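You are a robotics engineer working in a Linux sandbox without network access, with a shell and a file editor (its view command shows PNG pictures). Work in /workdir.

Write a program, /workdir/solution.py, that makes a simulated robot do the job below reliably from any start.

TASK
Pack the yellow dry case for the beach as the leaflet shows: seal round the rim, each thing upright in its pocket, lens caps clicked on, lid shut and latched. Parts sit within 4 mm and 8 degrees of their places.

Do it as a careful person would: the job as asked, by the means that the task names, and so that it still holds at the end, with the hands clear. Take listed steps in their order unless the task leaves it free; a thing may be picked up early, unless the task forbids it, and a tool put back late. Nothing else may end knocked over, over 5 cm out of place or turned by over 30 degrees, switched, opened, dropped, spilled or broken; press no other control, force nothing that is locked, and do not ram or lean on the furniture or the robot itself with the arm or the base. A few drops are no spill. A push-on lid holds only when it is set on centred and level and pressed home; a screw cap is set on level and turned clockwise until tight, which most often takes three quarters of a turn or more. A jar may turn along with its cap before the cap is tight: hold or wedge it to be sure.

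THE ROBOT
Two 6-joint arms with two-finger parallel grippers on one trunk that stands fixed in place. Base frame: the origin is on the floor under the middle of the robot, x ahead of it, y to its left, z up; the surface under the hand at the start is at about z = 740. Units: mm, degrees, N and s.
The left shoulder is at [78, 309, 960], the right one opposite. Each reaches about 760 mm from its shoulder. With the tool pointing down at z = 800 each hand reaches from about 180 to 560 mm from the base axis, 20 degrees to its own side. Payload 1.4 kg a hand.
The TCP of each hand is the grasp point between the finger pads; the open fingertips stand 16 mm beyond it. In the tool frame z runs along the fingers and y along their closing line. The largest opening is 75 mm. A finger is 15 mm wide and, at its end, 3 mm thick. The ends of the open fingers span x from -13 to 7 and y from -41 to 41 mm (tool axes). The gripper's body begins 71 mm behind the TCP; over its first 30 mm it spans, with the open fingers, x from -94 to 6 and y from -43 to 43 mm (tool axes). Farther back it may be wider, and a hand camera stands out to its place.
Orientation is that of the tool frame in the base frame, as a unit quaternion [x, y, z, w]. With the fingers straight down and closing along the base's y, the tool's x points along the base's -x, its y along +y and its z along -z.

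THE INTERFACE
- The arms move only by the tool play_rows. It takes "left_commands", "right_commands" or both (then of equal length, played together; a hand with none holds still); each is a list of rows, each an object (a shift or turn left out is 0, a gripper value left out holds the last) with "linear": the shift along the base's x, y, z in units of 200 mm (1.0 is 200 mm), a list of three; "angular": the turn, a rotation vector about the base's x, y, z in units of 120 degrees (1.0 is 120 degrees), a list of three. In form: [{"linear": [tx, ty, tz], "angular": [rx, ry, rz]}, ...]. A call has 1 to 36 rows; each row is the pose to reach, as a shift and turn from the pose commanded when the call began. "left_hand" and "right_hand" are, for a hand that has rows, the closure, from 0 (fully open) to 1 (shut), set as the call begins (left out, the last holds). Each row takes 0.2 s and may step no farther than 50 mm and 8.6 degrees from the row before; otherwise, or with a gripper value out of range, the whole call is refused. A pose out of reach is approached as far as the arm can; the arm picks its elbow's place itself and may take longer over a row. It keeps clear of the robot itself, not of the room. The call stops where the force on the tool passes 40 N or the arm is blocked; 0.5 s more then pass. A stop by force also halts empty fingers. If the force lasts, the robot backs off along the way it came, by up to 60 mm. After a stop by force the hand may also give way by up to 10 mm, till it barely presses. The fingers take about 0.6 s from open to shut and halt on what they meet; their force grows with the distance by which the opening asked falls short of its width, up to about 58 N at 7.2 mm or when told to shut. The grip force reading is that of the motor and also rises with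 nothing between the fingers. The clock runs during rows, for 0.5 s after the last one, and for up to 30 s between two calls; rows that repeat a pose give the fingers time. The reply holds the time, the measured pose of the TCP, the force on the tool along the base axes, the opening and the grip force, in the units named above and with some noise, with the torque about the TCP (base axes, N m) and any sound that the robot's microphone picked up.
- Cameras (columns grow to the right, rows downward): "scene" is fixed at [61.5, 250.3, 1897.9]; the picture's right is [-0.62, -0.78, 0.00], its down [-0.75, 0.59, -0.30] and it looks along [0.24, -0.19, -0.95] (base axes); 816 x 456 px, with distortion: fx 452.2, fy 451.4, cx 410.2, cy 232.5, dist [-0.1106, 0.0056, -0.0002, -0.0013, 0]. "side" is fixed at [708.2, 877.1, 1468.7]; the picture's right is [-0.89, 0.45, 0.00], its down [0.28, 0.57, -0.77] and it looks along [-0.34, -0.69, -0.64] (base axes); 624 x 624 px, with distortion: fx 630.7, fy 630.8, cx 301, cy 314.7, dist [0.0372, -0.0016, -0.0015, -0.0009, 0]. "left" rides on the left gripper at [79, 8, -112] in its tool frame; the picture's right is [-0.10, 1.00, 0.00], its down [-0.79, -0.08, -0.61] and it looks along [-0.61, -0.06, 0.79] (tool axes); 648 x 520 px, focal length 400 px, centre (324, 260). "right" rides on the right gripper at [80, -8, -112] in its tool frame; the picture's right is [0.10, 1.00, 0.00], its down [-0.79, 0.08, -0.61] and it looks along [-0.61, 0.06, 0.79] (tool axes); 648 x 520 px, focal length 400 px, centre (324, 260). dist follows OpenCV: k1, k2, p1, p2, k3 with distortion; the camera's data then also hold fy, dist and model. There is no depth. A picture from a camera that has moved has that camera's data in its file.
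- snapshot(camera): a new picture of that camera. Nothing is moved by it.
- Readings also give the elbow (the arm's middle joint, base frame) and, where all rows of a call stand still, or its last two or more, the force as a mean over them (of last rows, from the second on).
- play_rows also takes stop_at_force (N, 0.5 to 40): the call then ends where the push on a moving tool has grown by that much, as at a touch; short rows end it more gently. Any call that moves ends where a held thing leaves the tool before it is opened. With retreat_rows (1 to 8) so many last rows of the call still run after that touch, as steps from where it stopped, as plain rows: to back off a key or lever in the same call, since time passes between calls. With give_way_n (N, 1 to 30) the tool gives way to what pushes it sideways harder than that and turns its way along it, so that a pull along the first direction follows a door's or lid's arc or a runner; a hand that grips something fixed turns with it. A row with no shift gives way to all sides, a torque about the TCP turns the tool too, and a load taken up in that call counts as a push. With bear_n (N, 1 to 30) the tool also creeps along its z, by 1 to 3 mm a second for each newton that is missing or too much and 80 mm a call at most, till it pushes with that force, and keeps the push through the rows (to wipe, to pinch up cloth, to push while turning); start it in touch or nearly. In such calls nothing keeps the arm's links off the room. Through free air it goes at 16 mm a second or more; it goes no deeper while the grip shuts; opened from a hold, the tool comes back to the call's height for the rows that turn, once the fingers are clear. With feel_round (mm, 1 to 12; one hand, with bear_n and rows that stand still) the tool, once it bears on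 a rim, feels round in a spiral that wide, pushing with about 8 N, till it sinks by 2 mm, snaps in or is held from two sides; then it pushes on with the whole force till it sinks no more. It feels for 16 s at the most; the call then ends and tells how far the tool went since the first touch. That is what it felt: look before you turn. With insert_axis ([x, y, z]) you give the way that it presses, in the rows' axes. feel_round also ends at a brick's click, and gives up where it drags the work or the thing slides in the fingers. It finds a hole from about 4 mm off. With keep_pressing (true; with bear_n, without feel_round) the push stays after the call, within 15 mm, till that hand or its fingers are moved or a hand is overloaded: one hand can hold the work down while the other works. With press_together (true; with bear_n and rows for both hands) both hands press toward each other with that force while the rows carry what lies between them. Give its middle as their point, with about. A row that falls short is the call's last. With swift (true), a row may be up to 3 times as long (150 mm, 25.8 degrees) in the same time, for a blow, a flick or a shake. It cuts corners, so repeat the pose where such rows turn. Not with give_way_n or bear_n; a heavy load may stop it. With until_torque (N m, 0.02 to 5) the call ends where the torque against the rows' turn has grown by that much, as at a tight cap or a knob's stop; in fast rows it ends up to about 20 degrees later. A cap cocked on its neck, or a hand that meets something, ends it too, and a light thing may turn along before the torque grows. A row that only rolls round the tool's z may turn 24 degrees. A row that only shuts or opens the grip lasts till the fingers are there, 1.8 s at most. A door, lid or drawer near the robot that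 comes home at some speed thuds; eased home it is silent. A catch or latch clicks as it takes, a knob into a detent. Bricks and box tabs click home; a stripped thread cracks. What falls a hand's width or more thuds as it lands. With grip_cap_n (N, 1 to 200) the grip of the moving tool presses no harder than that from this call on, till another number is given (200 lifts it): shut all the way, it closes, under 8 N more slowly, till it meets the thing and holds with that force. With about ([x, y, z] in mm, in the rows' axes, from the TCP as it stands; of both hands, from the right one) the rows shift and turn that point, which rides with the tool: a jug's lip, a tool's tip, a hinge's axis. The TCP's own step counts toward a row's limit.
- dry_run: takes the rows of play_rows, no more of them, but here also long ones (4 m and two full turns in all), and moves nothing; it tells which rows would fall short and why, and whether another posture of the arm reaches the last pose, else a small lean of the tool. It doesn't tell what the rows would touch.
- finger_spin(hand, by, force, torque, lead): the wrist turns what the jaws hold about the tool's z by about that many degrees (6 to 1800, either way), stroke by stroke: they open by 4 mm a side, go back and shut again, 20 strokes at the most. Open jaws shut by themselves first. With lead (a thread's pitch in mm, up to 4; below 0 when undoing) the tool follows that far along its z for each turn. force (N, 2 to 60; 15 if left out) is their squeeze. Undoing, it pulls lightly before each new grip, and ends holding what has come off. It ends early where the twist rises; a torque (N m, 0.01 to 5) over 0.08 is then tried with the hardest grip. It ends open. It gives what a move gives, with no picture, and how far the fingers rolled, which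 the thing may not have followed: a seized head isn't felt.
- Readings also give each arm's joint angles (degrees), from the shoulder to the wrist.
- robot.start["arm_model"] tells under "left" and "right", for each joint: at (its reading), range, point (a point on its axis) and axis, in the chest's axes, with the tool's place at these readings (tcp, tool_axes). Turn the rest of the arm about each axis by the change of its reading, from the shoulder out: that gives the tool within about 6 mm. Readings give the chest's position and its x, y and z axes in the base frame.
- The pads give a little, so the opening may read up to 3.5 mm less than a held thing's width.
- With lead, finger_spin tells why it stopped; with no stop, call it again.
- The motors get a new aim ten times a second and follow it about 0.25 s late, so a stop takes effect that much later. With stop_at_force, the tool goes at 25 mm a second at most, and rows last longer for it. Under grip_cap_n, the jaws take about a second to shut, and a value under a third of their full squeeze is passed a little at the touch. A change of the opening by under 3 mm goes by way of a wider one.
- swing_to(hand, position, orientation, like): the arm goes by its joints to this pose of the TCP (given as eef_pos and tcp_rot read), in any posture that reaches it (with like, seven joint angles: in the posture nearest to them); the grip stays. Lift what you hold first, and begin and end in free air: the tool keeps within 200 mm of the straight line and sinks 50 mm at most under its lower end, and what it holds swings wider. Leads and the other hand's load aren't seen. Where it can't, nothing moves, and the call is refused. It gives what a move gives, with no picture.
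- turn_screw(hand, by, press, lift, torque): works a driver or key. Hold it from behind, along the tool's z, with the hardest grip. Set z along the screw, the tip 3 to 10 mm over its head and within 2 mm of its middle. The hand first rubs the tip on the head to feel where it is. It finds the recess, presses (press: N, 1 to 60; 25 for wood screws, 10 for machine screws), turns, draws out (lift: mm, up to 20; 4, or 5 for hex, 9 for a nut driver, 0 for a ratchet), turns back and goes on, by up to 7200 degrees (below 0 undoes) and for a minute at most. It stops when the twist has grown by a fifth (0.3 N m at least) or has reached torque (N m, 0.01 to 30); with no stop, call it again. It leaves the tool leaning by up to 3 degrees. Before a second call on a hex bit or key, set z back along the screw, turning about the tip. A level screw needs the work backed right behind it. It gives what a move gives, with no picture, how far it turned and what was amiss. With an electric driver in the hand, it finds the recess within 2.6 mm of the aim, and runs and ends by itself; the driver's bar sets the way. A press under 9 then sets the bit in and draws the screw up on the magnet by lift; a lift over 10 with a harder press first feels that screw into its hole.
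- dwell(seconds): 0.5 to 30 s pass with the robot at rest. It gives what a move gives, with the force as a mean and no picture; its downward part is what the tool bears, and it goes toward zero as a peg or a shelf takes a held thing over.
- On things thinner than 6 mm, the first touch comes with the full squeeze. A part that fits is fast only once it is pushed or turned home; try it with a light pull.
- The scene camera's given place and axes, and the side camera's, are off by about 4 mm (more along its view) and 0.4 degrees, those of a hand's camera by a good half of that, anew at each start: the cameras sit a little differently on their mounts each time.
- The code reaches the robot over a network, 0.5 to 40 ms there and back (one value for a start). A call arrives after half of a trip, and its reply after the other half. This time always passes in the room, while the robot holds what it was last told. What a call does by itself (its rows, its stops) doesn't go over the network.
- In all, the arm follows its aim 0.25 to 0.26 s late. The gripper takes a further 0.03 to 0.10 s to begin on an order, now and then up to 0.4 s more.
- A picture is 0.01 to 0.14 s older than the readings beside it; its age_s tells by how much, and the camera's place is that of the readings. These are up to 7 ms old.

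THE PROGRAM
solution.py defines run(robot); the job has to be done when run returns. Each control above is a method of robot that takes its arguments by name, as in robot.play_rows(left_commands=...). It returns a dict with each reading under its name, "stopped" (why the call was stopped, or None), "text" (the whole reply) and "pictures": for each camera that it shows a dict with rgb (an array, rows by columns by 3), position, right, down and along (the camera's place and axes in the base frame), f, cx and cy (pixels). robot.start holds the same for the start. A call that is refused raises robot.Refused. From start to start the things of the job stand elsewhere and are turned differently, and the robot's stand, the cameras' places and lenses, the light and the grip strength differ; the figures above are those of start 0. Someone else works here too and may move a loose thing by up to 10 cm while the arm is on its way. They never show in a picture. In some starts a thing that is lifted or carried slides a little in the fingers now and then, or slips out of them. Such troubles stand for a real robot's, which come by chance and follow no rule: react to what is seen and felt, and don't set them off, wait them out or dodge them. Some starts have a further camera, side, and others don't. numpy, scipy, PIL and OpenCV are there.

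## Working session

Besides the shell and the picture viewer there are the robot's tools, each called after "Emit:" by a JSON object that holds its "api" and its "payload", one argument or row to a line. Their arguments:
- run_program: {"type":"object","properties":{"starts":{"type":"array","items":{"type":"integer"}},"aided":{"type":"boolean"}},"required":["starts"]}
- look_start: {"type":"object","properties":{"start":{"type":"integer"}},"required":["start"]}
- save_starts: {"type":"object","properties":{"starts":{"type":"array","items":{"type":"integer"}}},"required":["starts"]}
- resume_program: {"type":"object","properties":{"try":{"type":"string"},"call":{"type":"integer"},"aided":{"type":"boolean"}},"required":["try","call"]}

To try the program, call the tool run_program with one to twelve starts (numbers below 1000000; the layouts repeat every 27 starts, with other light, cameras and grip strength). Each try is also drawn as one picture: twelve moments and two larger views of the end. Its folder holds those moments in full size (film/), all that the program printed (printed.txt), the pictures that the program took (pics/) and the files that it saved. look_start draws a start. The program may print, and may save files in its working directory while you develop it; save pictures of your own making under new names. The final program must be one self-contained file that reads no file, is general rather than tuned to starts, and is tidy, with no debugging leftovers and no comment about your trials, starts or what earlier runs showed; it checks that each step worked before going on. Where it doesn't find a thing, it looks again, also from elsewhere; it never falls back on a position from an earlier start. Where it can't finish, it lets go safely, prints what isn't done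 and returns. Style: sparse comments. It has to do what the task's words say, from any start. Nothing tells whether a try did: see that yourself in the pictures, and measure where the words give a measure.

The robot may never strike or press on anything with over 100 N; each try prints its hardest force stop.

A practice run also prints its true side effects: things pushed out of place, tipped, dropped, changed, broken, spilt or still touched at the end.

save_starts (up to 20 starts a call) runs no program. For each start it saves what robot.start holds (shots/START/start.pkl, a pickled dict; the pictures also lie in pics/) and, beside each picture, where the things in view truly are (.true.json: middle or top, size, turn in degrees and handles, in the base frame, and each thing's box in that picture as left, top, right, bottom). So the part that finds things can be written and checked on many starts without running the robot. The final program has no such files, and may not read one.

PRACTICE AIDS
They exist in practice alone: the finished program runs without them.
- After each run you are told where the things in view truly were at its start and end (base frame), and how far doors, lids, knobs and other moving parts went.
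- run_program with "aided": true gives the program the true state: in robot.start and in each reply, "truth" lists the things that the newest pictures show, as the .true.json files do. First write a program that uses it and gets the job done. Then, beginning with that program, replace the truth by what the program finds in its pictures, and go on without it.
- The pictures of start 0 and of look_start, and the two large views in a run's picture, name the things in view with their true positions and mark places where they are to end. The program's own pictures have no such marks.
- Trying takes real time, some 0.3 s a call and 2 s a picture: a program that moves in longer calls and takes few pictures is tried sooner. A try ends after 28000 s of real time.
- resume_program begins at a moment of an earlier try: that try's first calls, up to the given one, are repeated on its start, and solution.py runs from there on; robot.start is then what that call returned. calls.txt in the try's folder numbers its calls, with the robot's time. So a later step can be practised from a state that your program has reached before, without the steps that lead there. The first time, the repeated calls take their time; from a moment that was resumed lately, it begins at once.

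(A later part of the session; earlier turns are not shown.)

```bash
cd /workdir && cat src/e_arm.py && sed -n 1,260p src/f_world.py
```

```text
# ---------------------------------------------------------------- moving

class Setback(Exception):
    """A step did not work out."""


def sag_torques(hand, q):
    """Rough gravity torques (N m) on the three pitch joints."""
    top, elbow, fore, wrist, tcp = links(hand, q)
    masses = [(1.3, elbow[:3, 3]), (0.9, fore[:3, 3]), (0.4, apply(wrist, (-50, 0, 0))), (0.9, apply(tcp, (-44, 0, -115)))]
    out = np.array([np.cos(q[0] * RAD), np.sin(q[0] * RAD), 0])
    return np.array([sum(0.00981 * m * (p - T[:3, 3]) @ out for m, p in masses[i:])
                     for i, T in enumerate((top, elbow, fore))])


class Arm:
    """One arm. Poses going in and out are true ones; the calibrated joint errors are allowed for here."""

    def __init__(self, robot, hand, state):
        self.robot, self.hand, self.state = robot, hand, state
        self.mount = nominal_mount(hand)
        self.errors = np.array([0, 0.3, 0.3, 0, 0, 0, 0.0, 0.14, 0.2])
        self.command = self.read
        self.asked = self.opening
        self.clicks = 0

    @property
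    def read(self):
        T = shift(*self.state[self.hand + "_eef_pos"])
        T[:3, :3] = Rotation.from_quat(self.state[self.hand + "_tcp_rot"]).as_matrix()
        return T

    @property
    def opening(self):
        return self.state[self.hand + "_grip_width"]

    @property
    def force(self):
        return np.array(self.state[self.hand + "_wrist_force"])

    @property
    def pose(self):
        return self.true(self.read)

    def bias(self, q, errors):
        return errors[:6] + np.r_[0, errors[6:] * sag_torques(self.hand, q), 0, 0]

    def true(self, read, errors=None):
        q = ik(self.hand, read)
        return fk(self.hand, q + self.bias(q, self.errors if errors is None else errors))

    def motor_angles(self, q):
        return q - self.bias(q - self.bias(q, self.errors), self.errors)

    def aim(self, T):
        q = self.motor_angles(ik(self.hand, T))
        q += max(STRAIGHTEST_ELBOW - q[2], 0) * np.array([0, -0.5, 1, -0.5, 0, 0])
        return fk(self.hand, np.clip(q, JOINT_LOW + 0.5, JOINT_HIGH - 0.5))

    def slack(self, T):
        q = ik(self.hand, T)
        usual = self.errors[:6] + np.r_[0, self.errors[6:] * [10, 5.7, 0.4], 0, 0]
        return slack(q - usual)

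    def play(self, aims, opening=None, **options):
        """Runs through commanded poses; gives why the robot stopped, if it did."""
        if opening is not None:
            self.asked = float(np.clip(opening, 0, 75))
            options[self.hand + "_hand"] = 1 - self.asked / 75
        for first in range(0, len(aims), 36):
            part = aims[first:first + 36]
            steps = [gap(self.command, T) for T in part]
            rows = [{"linear": (s[:3] / 200).tolist(), "angular": (s[3:] / 120).tolist()} for s in steps]
            try:
                reply = self.robot.play_rows(**{self.hand + "_commands": rows}, **options)
            except self.robot.Refused as refusal:
                raise Setback("a move of the %s arm was refused: %s" % (self.hand, refusal)) from None
            self.state.update(reply)
            self.command = part[-1]
            self.clicks += any(sound in str(reply.get("heard")) for sound in ("click", "snap"))
            if reply["stopped"] or "out of reach" in reply["text"]:
                self.state.update(self.robot.dwell(seconds=0.6))
                self.command = self.read
                return reply["stopped"] or "out of reach"
        return None

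    def line(self, aim, pace, hold=1):
        step = gap(self.command, aim)
        n = int(max(norm(step[:3]) / pace, norm(step[3:]) / min(pace, 6))) + 1
        return [nudged(self.command, step * k / n) for k in range(1, n + 1)] + [aim] * hold

    def move(self, T, pace=15, opening=None, hold=1, **options):
        """Straight to a pose, at so many mm a row."""
        return self.play(self.line(self.aim(T), pace, hold), opening, **options)

    def creep(self, step, pace=3.0, hold=1, **options):
        """Shifts and turns the command as it stands, so that it keeps its lead over the arm."""
        goal = nudged(self.true(self.command), np.r_[step, np.zeros(6 - len(step))])
        return self.move(goal, pace, hold=hold, **options)

    def sway(self, step, radius, rows, twist=0.0):
        """Creeps by the step while it circles, which lets a part find its way in."""
        start, aims = self.true(self.command), []
        for k in range(1, rows + 1):
            circle = [radius * np.cos(k), radius * np.sin(k), 0, 0, 0, twist * np.sin(0.62 * k)]
            aims.append(self.aim(nudged(start, np.r_[step, np.zeros(6 - len(step))] * k / rows
                                        + np.multiply(circle, min(k / 4, (rows - k) / 5, 1)))))
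        return self.play(aims + aims[-1:])

    def relax(self):
        """Takes most of the push out of the arm."""
        self.creep(gap(self.command, self.read) * 0.8, 5, hold=0)

    def settle(self, T, tolerance=0.4, tries=4):
        """Takes up what friction and load leave between the command and the arm."""
        for attempt in range(tries):
            miss = gap(self.pose, T)
            if norm(miss[:3]) < tolerance and norm(miss[3:]) < 0.6 * tolerance:
                break
            lead = gap(self.read, self.command)[:3] + miss[:3]
            if attempt and norm(lead - (0, 0, 2.5)) > 8:
                break
            self.creep(miss * (0.8 if attempt else 1), 5, hold=4)

    def retreat(self, T, solids, opening, load=None, distance=HOVER):
        """The end of the roomiest straight way out from T."""
        usual = UP - T[:3, 2]
        ways = np.array([usual / norm(usual) + d for d in itertools.product((0, -0.5, 0.5), repeat=3)] + [-T[:3, 2], UP])
        ways /= norm(ways, axis=1)[:, None]
        poses = np.array([[shift(*way * distance * part) @ T for part in (0.12, 0.3, 0.6, 1)] for way in ways])
        room = arm_clearance(self.hand, ik(self.hand, poses.reshape(-1, 4, 4)), opening, solids, load).reshape(-1, 4)
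        merit = (np.minimum(room, (4, 5, 8, 14)) + 4 * np.minimum(room, 0) + 5 * np.minimum(self.slack(poses), 3)).sum(1)
        return poses[(merit + 8 * ways @ ways[0]).argmax(), -1]

    def grip(self, opening, rows=4, **options):
        return self.play([self.command] * rows, opening, **options)

    def travel(self, T, solids, opening=None, load=None, pace=40):
        self.sync()
        width = self.opening if opening is None else max(opening, self.opening)
        way = route(self.hand, ik(self.hand, self.true(self.command)), ik(self.hand, T),
                    lambda q: arm_clearance(self.hand, q, width, solids, load))
        if way is None:
            raise Setback("no clear way for the %s arm" % self.hand)
        aims = [fk(self.hand, self.motor_angles(q)) for a, b in zip(way, way[1:])
                for q in [*joint_steps(self.hand, a, b, pace)[1:], b]]
        stopped = self.play(aims, opening)
        if stopped:
            raise Setback("the %s arm was stopped on its way: %s" % (self.hand, stopped))
        self.sync()

    def sync(self):
        """In free air the arm is where it is told to be; a stop may have left the two apart."""
        if norm(gap(self.command, self.read)[:3]) > 5:
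            self.command = self.read

    def look(self):
        picture = self.robot.snapshot(camera=self.hand)["pictures"][self.hand]
        return self.view_of(picture)

    def view_of(self, picture):
        read = camera_pose(picture) @ inv(nominal_mount(self.hand))
        view = View(picture, self.true(read) @ self.mount, self.mount, self.opening)
        view.read = read
        return view


# ---------------------------------------------------------------- what is where

@lru_cache
def rim_points(name):
    a, b, height = SHAPES[name].size / (2, 2, 1)
    if name == "seal":
        rims = [rectangle_edges((0, 0), half, 0, GREY, spacing, 0) for half, spacing in (((136, 93), 12), ((a, 8), 400))]
    elif SHAPES[name].is_round:
        rims = [circle_edges((0, 0), a, z, GREY, 12) for z in (0, height)]
    else:
        rims = [rectangle_edges((0, 0), (a, b), z, GREY, min(12, 2 * a), 0) for z in (0, height)]
    return np.vstack(rims)[:, :3]


class Thing:
    def __init__(self, name, T):
        self.name, self.T, self.shape = name, T, SHAPES[name]
        self.is_sure, self.may_be_upended, self.failed_grips = T is not None, False, []

    @property
    def centre(self):
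        return apply(self.T, (0, 0, self.shape.height / 2))

    @property
    def foot(self):
        return np.r_[self.centre[:2], self.balls(self.T)[:, 2].min()]

    def misgivings(self, poses):
        """A cost for tool poses that are turned much like one that failed."""
        return sum(2 * np.exp(3 * ((poses * T)[..., :3, :3].sum((-1, -2)) - 3)) for T in self.failed_grips)

    def solids(self, margin=0.0):
        if self.name == "seal":
            return [Solid(self.T @ shift(*at), (-a, -b, 0), (a, b, 12), margin=margin) for a, b, at in SEAL_BARS]
        a, b, height = self.shape.size / (2, 2, 1)
        return [Solid(self.T, (-a, -b, 0), (a, b, height), self.shape.is_round, margin)]

    def balls(self, T):
        """Points on the thing's edges if it stood at T, as balls."""
        points = apply(T, rim_points(self.name))
        return np.c_[points, np.zeros(len(points))]


def lid_solids(T):
    return [Solid(T, (-134, -91, LID_TOP - 4), (134, 91, LID_TOP)), Solid(T, (-22, -111, 48), (22, -90, 56)),
            *[Solid(T @ shift(side * LATCH_X), (-15, -101, 48), (15, -90, 54)) for side in (-1, 1)],
            *[Solid(T @ shift(*at), (1 - a, 1 - b, 47), (a - 1, b - 1, LID_TOP - 2)) for a, b, at in SEAL_BARS[:4]]]


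def latch_solids(T):
    return [Solid(T, (-15, -8, 0), (15, -2, 56)), Solid(T, (-15, -8, 0), (15, 5, 40))]


def tray_solids(T):
    (a, b), (c, d) = LIP, LIP_OUTER
    solids = [Solid(T, (-BODY[0], -BODY[1], 0), (*BODY, FOAM_Z)), Solid(T, (-100, 96, 20), (100, 108, 54))]
    for S in (T, T @ rot(2, 180)):
        solids += [Solid(S, (a, -d, 0), (c, d, LIP_Z)), Solid(S, (-c, b, 0), (c, d, LIP_Z))]
    return solids + [Solid(T @ shift(side * LATCH_X), (-22, -108, 12), (22, -94, 30)) for side in (-1, 1)]


def park_pose(hand, turn=0):
    return fk(hand, (-SIGN[hand] * turn, -52, 115, 80, 0, 0))


class World:
    """Keeps the places of everything, and calibrates the arms by what they see."""

    def __init__(self, robot):
        self.robot, self.state = robot, dict(robot.start)
        self.arms = [Arm(robot, hand, self.state) for hand in HANDS]
        self.case = self.leaflet = self.scene = None
        self.scene_error = np.eye(4)
        self.loose, self.filled = [], []
        self.lid, self.latches = LID_OPEN, {-1: LATCH_OPEN, 1: LATCH_OPEN}
        self.wall_y, self.front_x = -520.0, 150
        spread = [1.6, 1.2, 1.4, 4, 3, 4, 0.03, 0.08, 0.5]
        self.covariance = np.diag(np.square(spread * 2 + [7, 7, 1.5]))

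    # ---- obstacles

    def other(self, arm):
        return self.arms[arm is self.arms[0]]

    def packed(self):
        return [Thing(name, self.case @ shift(x, y, z)) for name, x, y, z in self.filled]

    def room_solids(self):
        base = np.eye(4)
        solids = [Solid(base, (-999, -1500, 0), (1500, 1500, TABLE_Z)),
                  Solid(base, (-200, -420, 793), (161, 420, 853), margin=4), Solid(base, (-70, -40, 0), (10, 40, 1400)),
                  Solid(base, (-999, -1500, 0), (1500, self.wall_y, 1400))]
        if self.leaflet is not None:
            solids.append(Solid(self.leaflet @ LEAFLET_LEAN, (-212, 0, 0), (212, 4, 298), margin=10))
        return solids

    def case_solids(self, lid=True, latches=(-1, 1)):
        if self.case is None:
            return []
        solids = tray_solids(self.case) + [s for thing in self.packed() for s in thing.solids()]
        solids += [s for side in latches for s in latch_solids(self.case @ latch_frame(side, self.latches[side]))]
        return solids + lid_solids(self.case @ lid_frame(self.lid)) * lid

    def fixtures(self, but=(), **parts):
        """Everything that stands about, except the given things."""
        return self.room_solids() + self.case_solids(**parts) + [
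            s for thing in self.loose if thing not in but for s in thing.solids(1.5 * (thing.name != "stand"))]

    def solids(self, arm=None, but=(), **parts):
        """The same with the other arm."""
        return self.fixtures(but, **parts) + [
            s for a in self.arms if a is not arm for s in arm_solids(a.hand, ik(a.hand, a.pose))]

    def shelves(self):
        """The bodies of the case and the stand, each with the height and colour of its top."""
        stands = [(thing.solids()[0], TABLE_Z + thing.shape.height, WOOD) for thing in self.loose if thing.name == "stand"]
        return [(tray_solids(self.case)[0], TABLE_Z + FOAM_Z, FOAM)] + stands

    def surface(self, point):
        """Height and colour of what is under a point."""
        below = np.r_[point[:2], TABLE_Z + 9]
        return next((top for body, *top in self.shelves() if body.distance(below) < 0), (TABLE_Z, GREY))

    def sunk(self, thing):
        """How deep the thing's foot stands in a slot or pocket."""
        return 0 if thing.shape.is_large else max(self.surface(thing.centre)[0] - max(thing.foot[2], TABLE_Z), 0)

    def riders(self, stand):
        return [t for t in self.loose if stand.name == "stand" and t is not stand and self.surface(t.centre)[1] == WOOD]

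    def bedded(self, name, T):
        """The pose laid flat on what is under it; None if that is more than a small change."""
        thing, up = Thing(name, T), T[2, :3]
        up = up * ((1, 1, 0) if thing.shape.is_round and abs(up[2]) < 0.7 else abs(up) == abs(up).max())
        thing.T = shift(*thing.centre) @ exp6(np.r_[0, 0, 0, np.cross(T[:3, :3] @ up, UP) / RAD]) @ shift(*-thing.centre) @ T
        B = shift(z=(TABLE_Z if thing.shape.is_large else self.surface(thing.centre)[0]) - thing.foot[2]) @ thing.T
        return B if abs(thing.balls(B) - thing.balls(T)).max() < 5 else None

    def screens(self, arm=None, but=()):
        """What blocks the view; the lid is clear."""
        return self.solids(arm, but, lid=False)[1:]

    # ---- calibration

    def correct(self, arm, view, fit):
        """Kalman update of the joint errors and the case's place. Gives the case's pose as this view shows it."""
        seen = arm.mount @ inv(view.T) @ fit.T
        x = prior = np.r_[self.arms[0].errors, self.arms[1].errors, self.case[:2, 3], yaw_of(self.case)]
        own = slice(0, 9) if arm is self.arms[0] else slice(9, 18)

        def misfit(x):
            return log6(inv(flat(*x[18:])) @ arm.true(view.read, x[own]) @ seen)

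        noise = 3 * fit.covariance + np.diag(np.square([1.1, 1.1, 0.9, 0.2, 0.2, 0.2]))
        P = self.covariance + np.diag(np.square(([0.015] * 6 + [0] * 3) * 2 + [0.15, 0.15, 0.05]))
        for k in range(3):
            r = misfit(x)
            H = np.array([misfit(x + 0.01 * e) - r for e in np.eye(21)]).T * 100
            if k == 0 and r @ np.linalg.solve(H @ P @ H.T + noise, r) > 45:
                NOTE("case moved", r=r)
                P += np.diag(np.square([0] * 18 + [50, 50, 20]))
            K = P @ H.T @ inv(H @ P @ H.T + noise)
            x = prior - K @ (r + H @ (prior - x))
        self.covariance = P - K @ H @ P
        self.arms[0].errors, self.arms[1].errors, self.case = x[:9], x[9:18], flat(*x[18:])
        view.T = arm.true(view.read) @ arm.mount
        return arm.true(view.read) @ seen

    def fit_mount(self, arm, view):
        fit = Fit([finger_source(view, arm.opening)], np.eye(4), (1.4, 1.4, 2.5, 0.2, 0.2, 0.2), arm.mount)
        if fit.quality > 0.5:
            arm.mount = inv(fit.T) @ arm.mount
        return fit.quality > 0.5

    def fit_case(self, view, extra=(), but=(), doubt=1.0):
        """Edge fit of the case, widening the search if need be; None if it is not seen."""
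        things = self.loose + self.packed() * bool(self.lid)
        screens = [s for thing in things if thing not in but for s in thing.solids()] + list(extra)
        source = case_source(view, self.filled, screens + self.room_solids()[1:2], not self.lid)
        spread = np.array([1.5, 1.5, 1.2, 0.3, 0.3, 0.5])
        fit = Fit([source], self.case, spread * doubt)
        if fit.quality < 0.62:
            turns = rot(2, yaw_of(self.case) + np.arange(-24, 25, 3))
            starts = [self.case]
            for _, T in search(view, CASE, self.case[:2, 3], 125, turns, 4, screens)[:1]:
                # Either the case has shifted, or the camera points another way than is read.
                a, b = (apply(C, (0, 0, FOAM_Z)) - view.eye for C in (self.case, T))
                swivel = exp6(np.r_[0, 0, 0, np.cross(a, b) / (a @ b) / RAD]) @ rot(2, yaw_of(inv(self.case) @ T))
                starts += [T, shift(*view.eye) @ swivel @ shift(*-view.eye) @ self.case][:2 if doubt > 3 else 1]
            wide = [Fit([source], T, spread * [3, 3, doubt, doubt, doubt, 3]) for T in starts]
            fit = max([fit] + [f for f in wide if f.count > 70], key=lambda f: f.quality + 0.08 * (f is fit))
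        NOTE("case", fit=fit, d=log6(inv(self.case) @ fit.T))
        return fit if fit.quality > 0.5 and fit.count > 30 else None

    def view_case(self, point, arm=None):
        """Takes a fresh fix of the case, looking at a point of it. Gives the view and the case's pose in it."""
        views = []
        for distance in (270, 310, 350):
            arm, view = self.look_at(apply(self.case, point), distance, (), views, arm)
            views.append(view)
            fit = self.fit_case(view, doubt=1.5)
            if fit:
                return view, self.correct(arm, view, fit)
        raise Setback("the %s case is not to be seen" % ("open" if self.lid else "shut"))

    def calibrate(self, arm):
        """Looks at the case from postures that differ as much as possible."""
        if not self.fit_mount(arm, arm.view_of(self.robot.start["pictures"][arm.hand])):
            self.fit_mount(arm, arm.look())
        used, good = [], 0
        while good < 5:
            if len(used) == 10:
                raise Setback("the %s camera does not find the case" % arm.hand)
            distance, room = ((340, 50), (290, 40), (250, 30))[min(good, 2)]
            poses = self.vantages(arm, apply(self.case, (0, 0, FOAM_Z)), (distance, distance + 60), room)
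            q = ik(arm.hand, poses) * [3, 2, 2, 1.5, 1.5, 1]
            k = norm(q[:, None] - used, axis=2).min(1).argmax() if used else 0
            used.append(q[k])
            arm.travel(poses[k], self.solids(arm), 75)
            view = arm.look()
            fit = self.fit_case(view, doubt=(6, 3.5, 2.5, 2, 2)[good])
            if fit:
                self.correct(arm, view, fit)
                good += 1

    # ---- looking

    def vantages(self, arm, point, distances, room=20, but=(), steepest=42):
        """Clear poses whose camera looks at the point, the most downward views first."""
        eye, ray = arm.mount[:3, 3], arm.mount[:3, :3] @ (0, -0.28, 0.96)
        away = point - shoulder(arm.hand)
        heading = np.arctan2(away[1], away[0]) / RAD
        yaw, lean, side = np.mgrid[-100:101:20, -15:61:7.5, -20:21:20].reshape(3, -1)
        turns = rot(2, heading) @ rot(1, -lean) @ rot(0, side) @ rot(2, yaw) @ rot(1, 180)
        poses = np.vstack([shift(*point) @ turns @ shift(*-(eye + d * ray)) for d in distances])
        slant = np.arccos(-poses[:, 2, :3] @ ray) / RAD
        keep = (arm.slack(poses) > 7) & (slant < steepest)
        poses = poses[keep][np.argsort(slant[keep] + 0.12 * abs(ik(arm.hand, poses[keep])[:, 5]))]
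        poses = poses[arm_clearance(arm.hand, ik(arm.hand, poses), 75, self.solids(arm), enough=room + 1.0) > room]
        eyes = (poses @ arm.mount)[:, :3, 3]
        walls = [solid_planes(s, 6) for s in self.solids(arm, but)[1:] if s.distance(point) > 12]
        open_view = ~hidden(eyes, point, walls)
        if not open_view.any() and steepest < 60:
            return self.vantages(arm, point, [*distances, max(distances) + 80], room, but, steepest + 10)
        if not len(poses):
            raise Setback("nowhere to look from")
        return poses[open_view] if open_view.any() else poses

    def park(self, arm, turn=0):
        if norm(gap(arm.pose, park_pose(arm.hand, turn))) > 25:
            arm.travel(park_pose(arm.hand, turn), self.solids(arm))

    def view_scene(self, rank=0):
        """A picture from above, with the arms where they hide least (or second least, and so on)."""
        x, y = np.mgrid[200:720:25, -450:700:25].reshape(2, -1)
        eye = np.array(self.robot.start["pictures"]["scene"]["position"])
        for arm in self.arms:
            def cover(turn):
```

```bash
cd /workdir && sed -n 260,501p src/f_world.py
```

```text
            def cover(turn):
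                bodies = [solid_planes(s) for s in arm_solids(arm.hand, ik(arm.hand, park_pose(arm.hand, turn)))]
                return hidden(np.c_[x, y, TABLE_Z + 0 * x], eye, bodies).sum()
            self.park(arm, sorted((0, 25, 50), key=cover)[rank % 3])
        picture = self.robot.snapshot(camera="scene")["pictures"]["scene"]
        self.scene = View(picture, self.scene_error @ camera_pose(picture))
        return self.scene

    def find_furniture(self):
        for attempt in range(3):
            view = self.view_scene(-attempt)
            screens = self.screens()
            found = sweep(view, CASE, (250, -350), (720, 550), 330, turns_for(CASE, 7), 7, screens)
            if found and found[0][0] > 0.5:
                break
        else:
            raise Setback("the case is not to be seen")
        self.case = Fit([case_source(view, solids=screens)], found[0][1], (5, 5, 0, 0, 0, 2.5)).T
        found = sweep(view, LEAFLET, (480, -520), (900, 520), 180, rot(2, np.arange(-112, -66, 4)), 9, screens)
        if found and found[0][0] > 0.5:
            self.leaflet = Fit([shape_source(view, LEAFLET, screens)], found[0][1], (8, 8, 0, 0, 0, 2)).T
        self.front_x = table_front(view, screens + self.case_solids())

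    def screens_near(self, thing, radius, arm):
        but = [thing] + [rider for rider in self.riders(thing) if rider.name == "phone"]
        screens = [s for s in self.screens(arm, but) if s.distance(thing.centre) < radius + 330]
        return screens if self.sunk(thing) > 4 else [s for s in screens if s.distance(thing.foot) > 4]

    def fit_thing(self, view, thing, T, screens, spread, pivot):
        """Edge fit by the thing's colours; where shade or clutter spoil that, by any edges, which counts for less."""
        ground = GREY if thing.shape.is_large else self.surface(Thing(thing.name, T).centre)[1]
        fit = Fit([shape_source(view, thing.shape, screens, ground=ground)], T, spread, pivot)
        if fit.quality > 0.6:
            return fit
        plain = Fit([shape_source(view, thing.shape, screens, ground=None)], T, spread, pivot)
        plain.quality -= 0.15
        return max(fit, plain, key=lambda f: f.quality)

    def spot(self, view, thing, radius=0, arm=None, least=1.22):
        """The thing's pose in this view: as it was or, given a radius, upright on the table. None if it is not there."""
        shape, screens, sunk = thing.shape, self.screens_near(thing, radius, arm), self.sunk(thing) > 4
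        grain = max(shape.size.max() / 90, norm(thing.centre - view.eye) / 170)
        bedded = self.bedded(thing.name, thing.T)
        if radius:
            found = search(view, shape, thing.foot[:2], radius, turns_for(shape, grain), grain, screens)
            found = [f for f in found if f[0] > 0.42 and self.is_vacant(thing, f[1])]
        else:
            was = Thing(thing.name, thing.T if bedded is None else bedded)
            ground = GREY if shape.is_large else self.surface(was.centre)[1]
            found = search(view, shape, was.foot[:2], 10, [shift(*-was.foot) @ was.T], grain, screens, was.foot[2], ground)
            found = [f for f in found[:2] if f[0] > 0.42]
            if not any(score > 0.6 for score, _ in found):
                found.append((0.55, was.T))

        def refined(T):
            tilts = (0.3, 0.3) if radius or bedded is not None else (5, 0.3) if sunk else (3, 3)
            spin = 0 if shape.is_round and abs(T[2, 2]) > 0.9 else 250 / shape.size.max()
            level = shift(*Thing(thing.name, T).foot) @ rot(2, yaw_of(T))
            return self.fit_thing(view, thing, T, screens, (2, 2, 1.2, *tilts, spin), level)

        fits = [(score + fit.quality, fit) for score, T in found[:3] for fit in [refined(T)]]
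        merit, fit = max(fits, key=lambda f: f[0], default=(0, None))
        NOTE("spot", name=thing.name, radius=radius, merit=round(merit, 2), fit=fit)
        return fit.T if merit > least and fit.quality > 0.45 else None

    def guesses(self, view, thing, radius, screens):
        """Scores and poses for a thing that may lie any way up on the table, the stand or the case."""
        shape, point = thing.shape, thing.centre
        grain = min(max(shape.size.max() / 32, norm(point - view.eye) / 220), 4)
        areas = [(point, radius, screens, TABLE_Z, GREY)]
        for body, z, ground in self.shelves():
            if body.distance(point) < radius:
                above = [s for s in screens if s.distance(body.T[:3, 3]) > -8.5]
                areas.append((body.T[:3, 3], body.half.max(), above, z, ground))
        found = [(score + 0.06 * (abs(rest[2, :3]).max() > 0.99), T, above)
                 for centre, reach, above, z, ground in areas for rest in shape.tumbles(30)
                 for score, T in search(view, shape, centre[:2], reach, turns_for(shape, grain, rest), grain, above, z, ground)
                 if T[0, 3] > self.front_x and self.surface(Thing(thing.name, T).centre)[0] == z]
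        return sorted(found, key=lambda f: -f[0])[:10]

    def spot_fallen(self, view, thing, radius, arm, hints=()):
        """The pose of a thing that may lie anyhow, tested and ranged by a second view; None if it is not there."""
        def refined(seen, T, screens, spread):
            centre = Thing(thing.name, T).centre
            ray = centre - view.eye
            pivot = shift(*centre) @ rot(2, np.arctan2(ray[1], ray[0]) / RAD) @ rot(1, np.arccos(ray[2] / norm(ray)) / RAD)
            return self.fit_thing(seen, thing, T, screens, np.r_[spread, np.full(3, min(400 / thing.shape.size[0], 6))], pivot)

        around = [s for s in self.screens(arm, [thing]) if s.distance(thing.centre) < radius + 330]
        guesses = self.guesses(view, thing, radius, around) + [(0.7, T, around) for T in hints]
        fits = [(score + fit.quality * min(fit.count / 30, 1), fit, screens)
                for score, T, screens in guesses for fit in [refined(view, T, screens, (2, 2, 4))]]
        fits = [f for f in sorted(fits, key=lambda f: -f[0])[:5] if f[0] > 1.1]
        NOTE("guess", name=thing.name, scores=np.array([100 * g[0] for g in guesses]), merits=np.array([100 * f[0] for f in fits]), fit=fits and fits[0][1])
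        if not fits:
            return None
        second = self.look_at(Thing(thing.name, fits[0][1].T).centre, 250, [thing], [view], arm)[1]
        fits = [(merit + fit.quality, fit) for merit, first, screens in fits
                for fit in [refined(second, first.T, screens, (2.5, 2.5, 10))]]
        merit, fit = max(fits, key=lambda f: f[0])
        bedded = self.bedded(thing.name, fit.T)
        NOTE("fallen", name=thing.name, merits=np.array([100 * f[0] for f in fits]), at=Thing(thing.name, fit.T).centre, up=fit.T[2, :3], bedded=bedded is not None, fit=fit)
        return None if fit.quality < 0.5 or merit < 1.8 else fit.T if bedded is None else bedded

    def is_vacant(self, thing, T):
        """Whether the thing could stand at T without running into another."""
        but = [t for t in self.loose if t is thing or not t.is_sure] + self.riders(thing)
        balls = thing.balls(T)
        if thing.name != "seal":
            plan = np.vstack([balls, balls.mean(0)]) * (1, 1, 0, 0)
            balls = np.vstack([plan + (0, 0, TABLE_Z + z, 0) for z in (7, min(thing.shape.height, 35))])
        return T[0, 3] > self.front_x and clearance(balls[None], self.fixtures(but, lid=False)[4:])[0] > -5

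    def find(self, name):
        return next((thing for thing in self.loose if thing.name == name), None)

    def put(self, thing, T):
        """Takes note of a new pose; what stands in the stand goes with it."""
        for rider in self.riders(thing):
            rider.T = T @ inv(thing.T) @ rider.T
        thing.T, thing.is_sure = T, True
        self.wall_y = min(self.wall_y, T[1, 3] - 235)

    def check_others(self, view, arm, but=None):
        """Follows the things that stand in plain view, in case one has been moved."""
        for thing in self.loose:
            ray = thing.centre - view.eye
            stands = thing.foot[2] < TABLE_Z + 4 and lean_of(thing.T) < 20 and not self.sunk(thing)
            if thing is but or not stands or norm(ray) > 480 or ray[2] > -0.5 * norm(ray):
                continue
            if view.sees(thing.balls(thing.T)[:, :3] + UP, self.screens(arm, [thing] + self.riders(thing))).mean() > 0.8:
                for radius in (0, 115) if thing.is_sure else (25,):
                    T = self.spot(view, thing, radius, arm)
                    if T is not None:
                        self.put(thing, flat(*T[:2, 3], yaw_of(T)))
                        break

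    def look_at(self, point, distance, but=(), earlier=(), arm=None):
        """A picture of the point, from another side than the earlier ones."""
        arm = arm or min(self.arms, key=lambda a: norm(point - shoulder(a.hand)))
        self.park(self.other(arm))
        poses = self.vantages(arm, point, (distance, distance + 50), but=but)
        apart = np.full(len(poses), 0.6 * distance)
        for view in earlier:
            apart = np.minimum(apart, norm((poses @ arm.mount)[:, :2, 3] - view.eye[:2], axis=1))
        arm.travel(poses[apart.argmax()], self.solids(arm), 75)
        return arm, arm.look()

    def leads(self, view, thing, rests):
        """Likely poses of the thing anywhere on the table in the scene picture."""
        shape, grain = thing.shape, 5 if thing.shape.is_large else 3.2
        screens = self.screens(but=[t for t in self.loose if t is thing or not t.is_sure] + self.riders(thing))
        found = [f for rest in rests
                 for f in sweep(view, shape, (self.front_x, -560), (860, 920), 370, turns_for(shape, grain, rest), grain, screens)[:10]]
        return [f for f in sorted(found, key=lambda f: -f[0]) if self.is_vacant(thing, f[1])]

    def blind_spots(self, count):
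        """Middles of the largest patches near the things that the scene camera does not see."""
        x, y = np.mgrid[self.front_x + 40:760:20, -500:850:20].reshape(2, -1)
        points = np.c_[x, y, TABLE_Z + 8 + 0 * x]
        points = points[clearance(np.c_[points, 0 * x][:, None], self.fixtures()[1:]) > 20]
        points = points[~self.scene.sees(points, self.screens())]
        weight = sum(np.exp(-norm(points - thing.centre, axis=1) / 100) for thing in self.loose) + np.full(len(points), 0.02)
        near, spots = norm(points[:, None] - points, axis=2) < 110, []
        while len(spots) < count and weight.any():
            k = (near @ weight).argmax()
            spots.append(flat(max(points[k, 0], 240), points[k, 1]))
            weight[near[k]] = 0
        return spots

    def seek(self, thing, hints=()):
        """Looks for a thing where it was, then wherever the scene camera suggests, then all over the table."""
        last, views, stands = thing.T, [], thing.name == "stand" or not thing.is_sure
        rests = thing.shape.tumbles(360 if stands else 90)
        riders = [(rider, inv(last) @ rider.T) for rider in self.riders(thing)]
        self.loose = [t for t in self.loose if t not in dict(riders)]

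        def places():
            if last is not None:
                yield from ((last, 125), (last, 125))
            yield from ((T, 90) for score, T in self.leads(self.view_scene(), thing, rests)[:4] if score > 0.55)
            yield from ((T, 130) for T in [self.case] + self.blind_spots(3))
            yield from ((T, 90) for _, T in self.leads(self.view_scene(-1), thing, rests)[:3])
            yield from ((flat(x, y), 130) for x in range(self.front_x + 90, 760, 190) for y in range(-420, 800, 200))

        for thing.T, radius in places():
            with suppress(Setback):
                arm, view = self.look_at(thing.centre, 400 if thing.name == "seal" else 290, [thing], views)
                views.append(view)
                T = self.spot(view, thing, radius, arm, 1.3 if stands else 1.6)
                if T is None and not stands:
                    T = self.spot_fallen(view, thing, radius, arm, hints)
                if T is not None:
                    self.put(thing, T)
                    thing.may_be_upended |= lean_of(T) > 40
                    for rider, seat in riders:
                        rider.T = T @ seat
                        self.loose.append(rider)
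                    self.check_others(view, arm, thing)
                    return
        raise Setback("the %s is not to be found" % thing.name)

    def place_roughly(self):
        """Shares out the scene picture's best matches among the things; gives those that got none."""
        names = ["stand"] + [place[0] for place in PLACES if SHAPES[place[0]].turn != 360]
        found = sorted(((score + (name in names[:2]), name, T) for name in set(names)
                        for score, T in self.leads(self.scene, Thing(name, None), [np.eye(4)])), key=lambda f: -f[0])
        for _, name, T in found:
            if name in names and self.is_vacant(Thing(name, T), T):
                names.remove(name)
                self.loose.append(Thing(name, T))
        return [Thing(name, None) for name in names]

    def survey(self):
        self.find_furniture()
        unplaced, before = self.place_roughly(), self.case
        for arm in self.arms:
            self.park(self.other(arm))
            self.calibrate(arm)
        self.scene_error = self.case @ inv(before)
        if self.leaflet is not None:
            self.leaflet = self.scene_error @ self.leaflet
        for thing in self.loose:
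            thing.T, thing.is_sure = self.scene_error @ thing.T, False
        doubtful = sorted(self.loose, key=lambda t: (t.name != "stand", t.T[1, 3]))
        for thing in doubtful:
            if not thing.is_sure:
                arm, view = self.look_at(thing.centre, 400 if thing.name == "seal" else 330, [thing])
                T = self.spot(view, thing, 25, arm)
                if T is not None:
                    self.put(thing, flat(*T[:2, 3], yaw_of(T)))
                    self.fill_stand(thing)
                self.check_others(view, arm, thing)
        self.loose = [thing for thing in self.loose if thing.is_sure]
        for thing in [t for t in doubtful if not t.is_sure] + unplaced:
            self.seek(thing)
            self.loose.append(thing)
            self.fill_stand(thing)

    def fill_stand(self, thing):
        if thing.name == "stand":
            self.loose += [Thing(name, thing.T @ shift(x, y, STAND_FLOOR_Z)) for name, x, y in STAND_SLOTS]
```

```bash
cd /workdir && cat src/g_grasp.py
```

```text
# ---------------------------------------------------------------- choosing grasps

# How far (lean, twist) the pads may be off a thing's faces; closing then draws it into line.
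SQUARE = [(0, 0)]
SKEWS = (SQUARE, [(lean, twist) for lean in (0, -4, 4, -8, 8) for twist in (0, -12, 12)],
         [(lean, twist) for lean in (0, -12, 12, -16, 16, -20, 20) for twist in (0, -12, 12, -24, 24)])
PASS_COST = 4.0


def way_out(poses, distance, upward=1.0):
    """The poses drawn back along the fingers and, by that weight, upward."""
    out = np.multiply(UP, upward) - poses[..., :3, 2]
    moved = poses.copy()
    moved[..., :3, 3] += distance * out / norm(out, axis=-1, keepdims=True)
    return moved


def dipped(x, y, z, yaw, tilt):
    """The tool pose whose fingertips reach down to z."""
    return tool((x, y, z + max(16 * np.cos(tilt * RAD) + a * np.sin(tilt * RAD) for a in (7, -6))), yaw, tilt)


def tipped(x, y, z, tilt):
    """The same with the fingertips, rather than the TCP, over x and y."""
    return dipped(x - 11 * np.sin(tilt * RAD), y, z, 0, tilt)


def columns(rows):
    return tuple(np.array(column) for column in zip(*rows))


def clears_palm(name, grasp):
    return Thing(name, None).balls(inv(grasp))[:, 2].min() > -46


def seal_grasps():
    rows = []
    for tilt, side in itertools.product(range(-20, 66, 5), (-1, 1)):
        for face, wall, stations in ((0, 89.8, (-105, -70, -35, 0, 40, 80)), (90, 132.9, (-64, -46, -28, 28, 55))):
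            rows += [(rot(2, face) @ tipped(along, side * wall, 4.5, tilt), 6, 0, (tilt / 32) ** 2 + ((along + 30) / 45) ** 2)
                     for along in stations]
    return columns(rows)


@lru_cache
def top_grasps(name, lean=0):
    """Tool poses in the thing's frame, its extent across and along the pads, and a cost."""
    if name == "seal":
        return seal_grasps()
    shape, rows = SHAPES[name], []
    faces = (0, 90) if name in ("battery", "card reader") else (0, 180) if shape.turn == 360 else (0,)
    depths = (-5.5,) if "cap" in name else (10, 6) if "lens" in name else (-2, -6) if name == "card" else (8, 2, -4)
    pivot = shift(z=shape.height * (0.3 if shape.turn == 360 else 0.7))
    for face, (rank, depth), tilt in itertools.product(faces, enumerate(depths), range(-45, 76, 5)):
        length, width = shape.size[:2][::-1 if face == 90 else 1]
        for along in (0, -15, -30, -45, 20) if length > 60 else (0,):
            G = dipped(along, 0, shape.height - depth - 16, 0, tilt)
            if abs(along) < length / 2 - 5 and clears_palm(name, rot(2, face) @ G):
                cost = (tilt / 32) ** 2 + 0.5 * rank ** 2 + (along / 22) ** 2 + 0.3 * (width > length)
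                spread = 2 * (shape.height - pivot[2, 3]) * np.sin(abs(lean) * RAD)
                rows.append((rot(2, face) @ pivot @ rot(0, lean) @ inv(pivot) @ G, width + spread, length, cost))
    return columns(rows)


@lru_cache
def all_grasps(name):
    """Tool poses, widths and costs of the grasps from every side."""
    shape, rows = SHAPES[name], []
    for rest, face, tilt in itertools.product(shape.rests, (0, 90, 180, 270), range(-30, 46, 15)):
        back = inv(rot(2, face) @ rest)
        length, width, height = shape.size @ abs(back[:3, :3])
        if width > 67 or (shape.is_round and abs(back[0, 1]) < 0.5):
            continue
        is_rolling = shape.is_round and abs(back[2, 0]) > 0.5
        depths = [height / 2 + 7] if is_rolling else sorted({min(depth, height - 1.2) for depth in (11, 20)})
        reach = 0 if shape.is_round and not is_rolling else max(0.4 * length - 4, 0)
        for depth, along in itertools.product(depths, sorted({-reach, 0, reach})):
            G = back @ tipped(along, 0, height - depth, tilt)
            cost = (tilt / 60) ** 2 + (along / 40) ** 2 + 8 / depth
            if clears_palm(name, G):
                rows += [(rot(2, turn) @ G, width, cost) for turn in range(0, 180 if shape.is_round else 1, 30)]
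    return columns(rows)


def pose_costs(arm, poses, openings, solids, rise, upward=1.0, enough=7.0, leaves=True):
    """What it costs to work at each pose and to leave it; infinite where the arm cannot."""
    openings = np.broadcast_to(openings, len(poses))
    stations = [poses, way_out(poses, 20, upward), way_out(poses, HOVER, upward), shift(z=rise) @ poses][:4 if leaves else 1]
    free = np.min([arm.slack(P) for P in stations], 0)
    room = np.where(free > 2.5, enough, -1.0)
    for P, opening in itertools.product(stations, np.unique(openings)):
        k = np.flatnonzero((room > 0.5) & (openings == opening))
        if len(k):
            room[k] = np.minimum(room[k], arm_clearance(arm.hand, ik(arm.hand, P[k]), opening, solids, None, enough))
    cost = (np.maximum(14 - free, 0) / 8) ** 3 + ((enough - room) / 5.5) ** 2
    return np.where((room > 0.5) & (openings < 80), cost, np.inf)


def cheapest(costs, count):
    order = np.argsort(costs)[:count]
    return order[np.isfinite(costs[order])]


class Hold:
    """A hand's grasp of a thing: the tool's pose in the thing's frame, and the same before the fingers close.

    The goal is where this grasp puts the thing; the meeting is where it takes the thing from the other hand.
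    """

    def __init__(self, arm, thing, grasp, width, cost, goal=None):
        self.arm, self.thing, self.width, self.cost, self.goal = arm, thing, width, cost, goal
        self.grasp = self.reach = grasp
        self.opening = min(width + 14, 75)
        self.meeting, self.first_grasp, self.views = None, None, []

    @property
    def is_held(self):
        return self.first_grasp is not None and max(self.width - 5, 0.5) < self.arm.opening < self.width + 5

    @property
    def load(self):
        return self.thing.balls(inv(self.grasp))

    @property
    def pose(self):
        return self.arm.pose @ inv(self.grasp)


class Access:
    """For each top grasp of a thing at T: the arm's cheapest tool pose, the opening it needs, and the cost."""

    def __init__(self, arm, thing, T, solids, spare, rise, skews=SQUARE):
        self.arm, self.thing, self.T = arm, thing, T
        self.grasps, self.widths = top_grasps(thing.name)[:2]
        self.cost = np.full(len(self.grasps), np.inf)
        self.poses, self.openings = np.zeros_like(self.grasps), np.zeros(len(self.grasps))
        turn = thing.shape.turn
        for (lean, twist), upward in itertools.product(skews, (1.0,) if skews is SQUARE else (1.0, 0.0)):
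            if twist and turn != 180:
                continue
            G, width, length, cost = top_grasps(thing.name, lean)
            poses = T @ rot(2, np.arange(0, 360, turn or 15) + twist)[:, None] @ G
            opening = width + spare + length * np.sin(abs(twist) * RAD)
            costs = pose_costs(arm, poses.reshape(-1, 4, 4), np.tile(opening, len(poses)), solids, rise, upward)
            costs = costs.reshape(len(poses), -1) + cost / 2 + 0.6 * abs(lean) + 0.15 * abs(twist) + thing.misgivings(poses)
            k = np.flatnonzero(costs.min(0) < self.cost)
            self.cost[k], self.openings[k], self.poses[k] = costs.min(0)[k], opening[k], poses[costs.argmin(0)[k], k]

    def taking(self, k, give=None):
        hold = Hold(self.arm, self.thing, self.grasps[k], self.widths[k], self.cost[k])
        hold.reach, hold.opening = inv(self.T) @ self.poses[k], min(self.openings[k], 75)
        if give:
            hold.goal, hold.cost = give.poses[k] @ inv(hold.grasp), hold.cost + give.cost[k]
        return hold

    def givings(self):
        turns = rot(2, np.arange(0, 360, self.thing.shape.turn or 30))
        return [Hold(self.arm, self.thing, G, self.widths[k], self.cost[k], self.poses[k] @ inv(G))
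                for k in self.varied(40) for G in turns @ self.grasps[k]]

    def varied(self, count):
        """The cheapest grasps, leaving out those that are much like a cheaper one."""
        kept = []
        for k in cheapest(self.cost, 400):
            if len(kept) < count and all(norm(gap(self.grasps[k], self.grasps[j])) > 12 for j in kept):
                kept.append(k)
        return kept


def lying_holds(world, thing, solids):
    grasps, widths, costs = all_grasps(thing.name)
    poses = thing.T @ grasps
    k = np.flatnonzero(poses[:, 2, 2] < -0.3)
    holds = []
    for arm in world.arms:
        total = costs[k] + thing.misgivings(poses[k]) + 2 + 2 * poses[k, 2, 2]
        total += pose_costs(arm, poses[k], widths[k] + 10, solids, world.sunk(thing) + 6)
        holds += [Hold(arm, thing, grasps[k[j]], widths[k[j]], total[j]) for j in cheapest(total, 10)]
    for hold in holds:
        hold.opening = min(hold.width + 10, 75)
    return holds


def pass_costs(hold, options):
    """What it costs each of the other hand's holds to take over; infinite where the grippers are in each other's way."""
    grasps = inv(hold.grasp) @ np.array([option.grasp for option in options])
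    widths = np.array([option.width for option in options])
    solids = hand_solids(np.eye(4), hold.width)
    room = np.where(grasps[:, 2, 2] < 0.4, 14.0, -1.0)
    stations = [(grasps @ shift(z=-d), 14) for d in (0, 20, 45)] + [(shift(z=d) @ grasps, 0) for d in (0, 20, 45)]
    for (P, spare), width in itertools.product(stations, np.unique(widths)):
        k = np.flatnonzero((room > 3) & (widths == width))
        room[k] = np.minimum(room[k], clearance(moved_balls(P[k], hand_balls(width + spare)), solids, 14.0))
    return np.where(room > 3, [option.cost for option in options] + ((14 - room) / 6) ** 2 + PASS_COST, np.inf)


def plan_meeting(world, hold, onward):
    """A pose, low and if possible beside the case, in which the thing can change hands; or None."""
    solids = world.fixtures([hold.thing])
    turns = np.tile(np.eye(4), (3000, 1, 1))
    turns[:, :3, :3] = Rotation.random(len(turns), random_state=0).as_matrix()
    across = turns[:, 1] @ (hold.grasp - onward.grasp)[:, 2] * SIGN[hold.arm.hand]
    turns = turns[np.argsort(-across)[:500]] @ shift(z=-hold.thing.shape.height / 2)
    T = np.vstack([shift(x, y, TABLE_Z + z) @ turns for x in (300, 380, 460) for y in (-160, -80, 0, 80, 160)
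                   for z in (110, 160, 220)])
    stations = [(h, T @ h.grasp @ shift(z=-d)) for h in (hold, onward) for d in (0, HOVER)]
    free = np.min([h.arm.slack(P) for h, P in stations], 0)
    cost = (np.maximum(20 - free, 0) / 8) ** 2 + (T[:, 2, 3] + np.maximum(world.front_x + 115 - T[:, 0, 3], 0)) / 60
    cost -= np.minimum(norm(T[:, :2, 3] - world.case[:2, 3], axis=1), 220) / 100
    k = cheapest(np.where(free > 8, cost, np.inf), 600)
    for h, P in stations:
        k = k[arm_clearance(h.arm.hand, ik(h.arm.hand, P[k]), h.opening, solids, h.load) > 22]
    for j in k[:40]:
        giver = arm_solids(hold.arm.hand, ik(hold.arm.hand, stations[0][1][j]), hold.width)
        balls = arm_balls(onward.arm.hand, [ik(onward.arm.hand, P[j]) for _, P in stations[2:]], onward.opening)
        if min(clearance(balls, giver[:3]).min(), clearance(balls[:, -13:], giver).min()) > 18:
            return T[j]
    return None


def plan_passes(world, firsts, gives, limit=np.inf):
    """The cheapest run of holds that starts with one of the first and ends at the goal; or None."""
    thing, order = gives[0].thing, itertools.count()
    to_come = {world.other(give.arm): PASS_COST + min(give.cost.min(), PASS_COST + min(g.cost.min() for g in gives))
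               for give in gives}
    options = {give.arm: (give.givings(), [Hold(give.arm, thing, *row) for row in zip(*all_grasps(thing.name))])
               for give in gives}
    queue = sorted((hold.cost + to_come[hold.arm], next(order), [hold]) for hold in firsts)
    for _ in range(70):
        if not queue or queue[0][0] >= limit:
            break
        *earlier, hold = chain = heapq.heappop(queue)[2]
        if earlier:
            hold.meeting = plan_meeting(world, earlier[-1], hold)
            if hold.meeting is None:
                continue
            if hold.goal is not None:
                return chain
        for group in filter(None, options[world.other(hold.arm)]):
            costs = pass_costs(hold, group)
            for k in cheapest(costs, 3):
                onward = copy(group[k])
                onward.cost = hold.cost + costs[k]
                hope = onward.cost + (to_come[onward.arm] if onward.goal is None else 0) - 1.5 * len(chain)
                heapq.heappush(queue, (hope, next(order), chain + [onward]))
    return None


def plan_gives(world, thing, place):
    name, x, y, z = place
    goal = world.case @ shift(x, y, LIP_Z - DEPTHS[name] if name == "seal" else z)
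    for skews in (SQUARE, [(-3, 0), (3, 0)]):
        gives = [Access(arm, thing, goal, world.fixtures([thing]), 4, DEPTHS[name] + 6, skews) for arm in world.arms]
        if min(give.cost.min() for give in gives) < np.inf:
            break
    return gives


def plan_holds(world, thing, place):
    """The holds, hand after hand, that bring the thing to its place; or None."""
    solids, gives = world.fixtures([thing]), plan_gives(world, thing, place)
    for skews in SKEWS if lean_of(thing.T) < 40 else ():
        takes = [Access(arm, thing, thing.T, solids, 12, world.sunk(thing) + 6, skews) for arm in world.arms]
        direct = [take.taking(k, give) for take, give in zip(takes, gives) for k in cheapest(take.cost + give.cost, 1)]
        chain = sorted(direct, key=lambda hold: hold.cost)[:1]
        limit = chain[0].cost - 4 if chain else np.inf
        if thing.name != "seal" and limit > PASS_COST:
            chain = plan_passes(world, [take.taking(k) for take in takes for k in take.varied(12)], gives, limit) or chain
        if chain:
            return chain
    return None if thing.name == "seal" else plan_passes(world, lying_holds(world, thing, solids), gives)


def plan_rests(world, hold):
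    """Poses in which the held thing can be left, the best first: as it stood, or on a roomy patch of the table."""
    arm, thing = hold.arm, hold.thing
    solids = world.solids(arm, [thing])
    T = np.array([flat(x, y, yaw) @ rest for x in range(world.front_x + 100, 620, 50) for y in range(-400, 600, 50)
                  for yaw in range(0, 360, 30) for rest in thing.shape.rests if (rest @ hold.grasp)[2, 2] < -0.3])
    room = clearance(moved_balls(T, thing.balls(np.eye(4))), solids[1:], 60.0)
    cost = np.where(room > 10, norm(T[:, :3, 3] - thing.T[:3, 3], axis=1) / 150 - room / 15 - 2 * T[:, 2, 2], np.inf)
    T, cost = np.vstack([[thing.T], T]), np.r_[-10 if lean_of(thing.T) < 15 else np.inf, cost]
    k = cheapest(np.where(arm.slack(T @ hold.grasp) > 2.5, cost, np.inf), 400)
    cost = cost[k] + pose_costs(arm, shift(z=2) @ T[k] @ hold.grasp, hold.width + 8, solids, 8)
    return T[k[cheapest(cost, 4)]]
```

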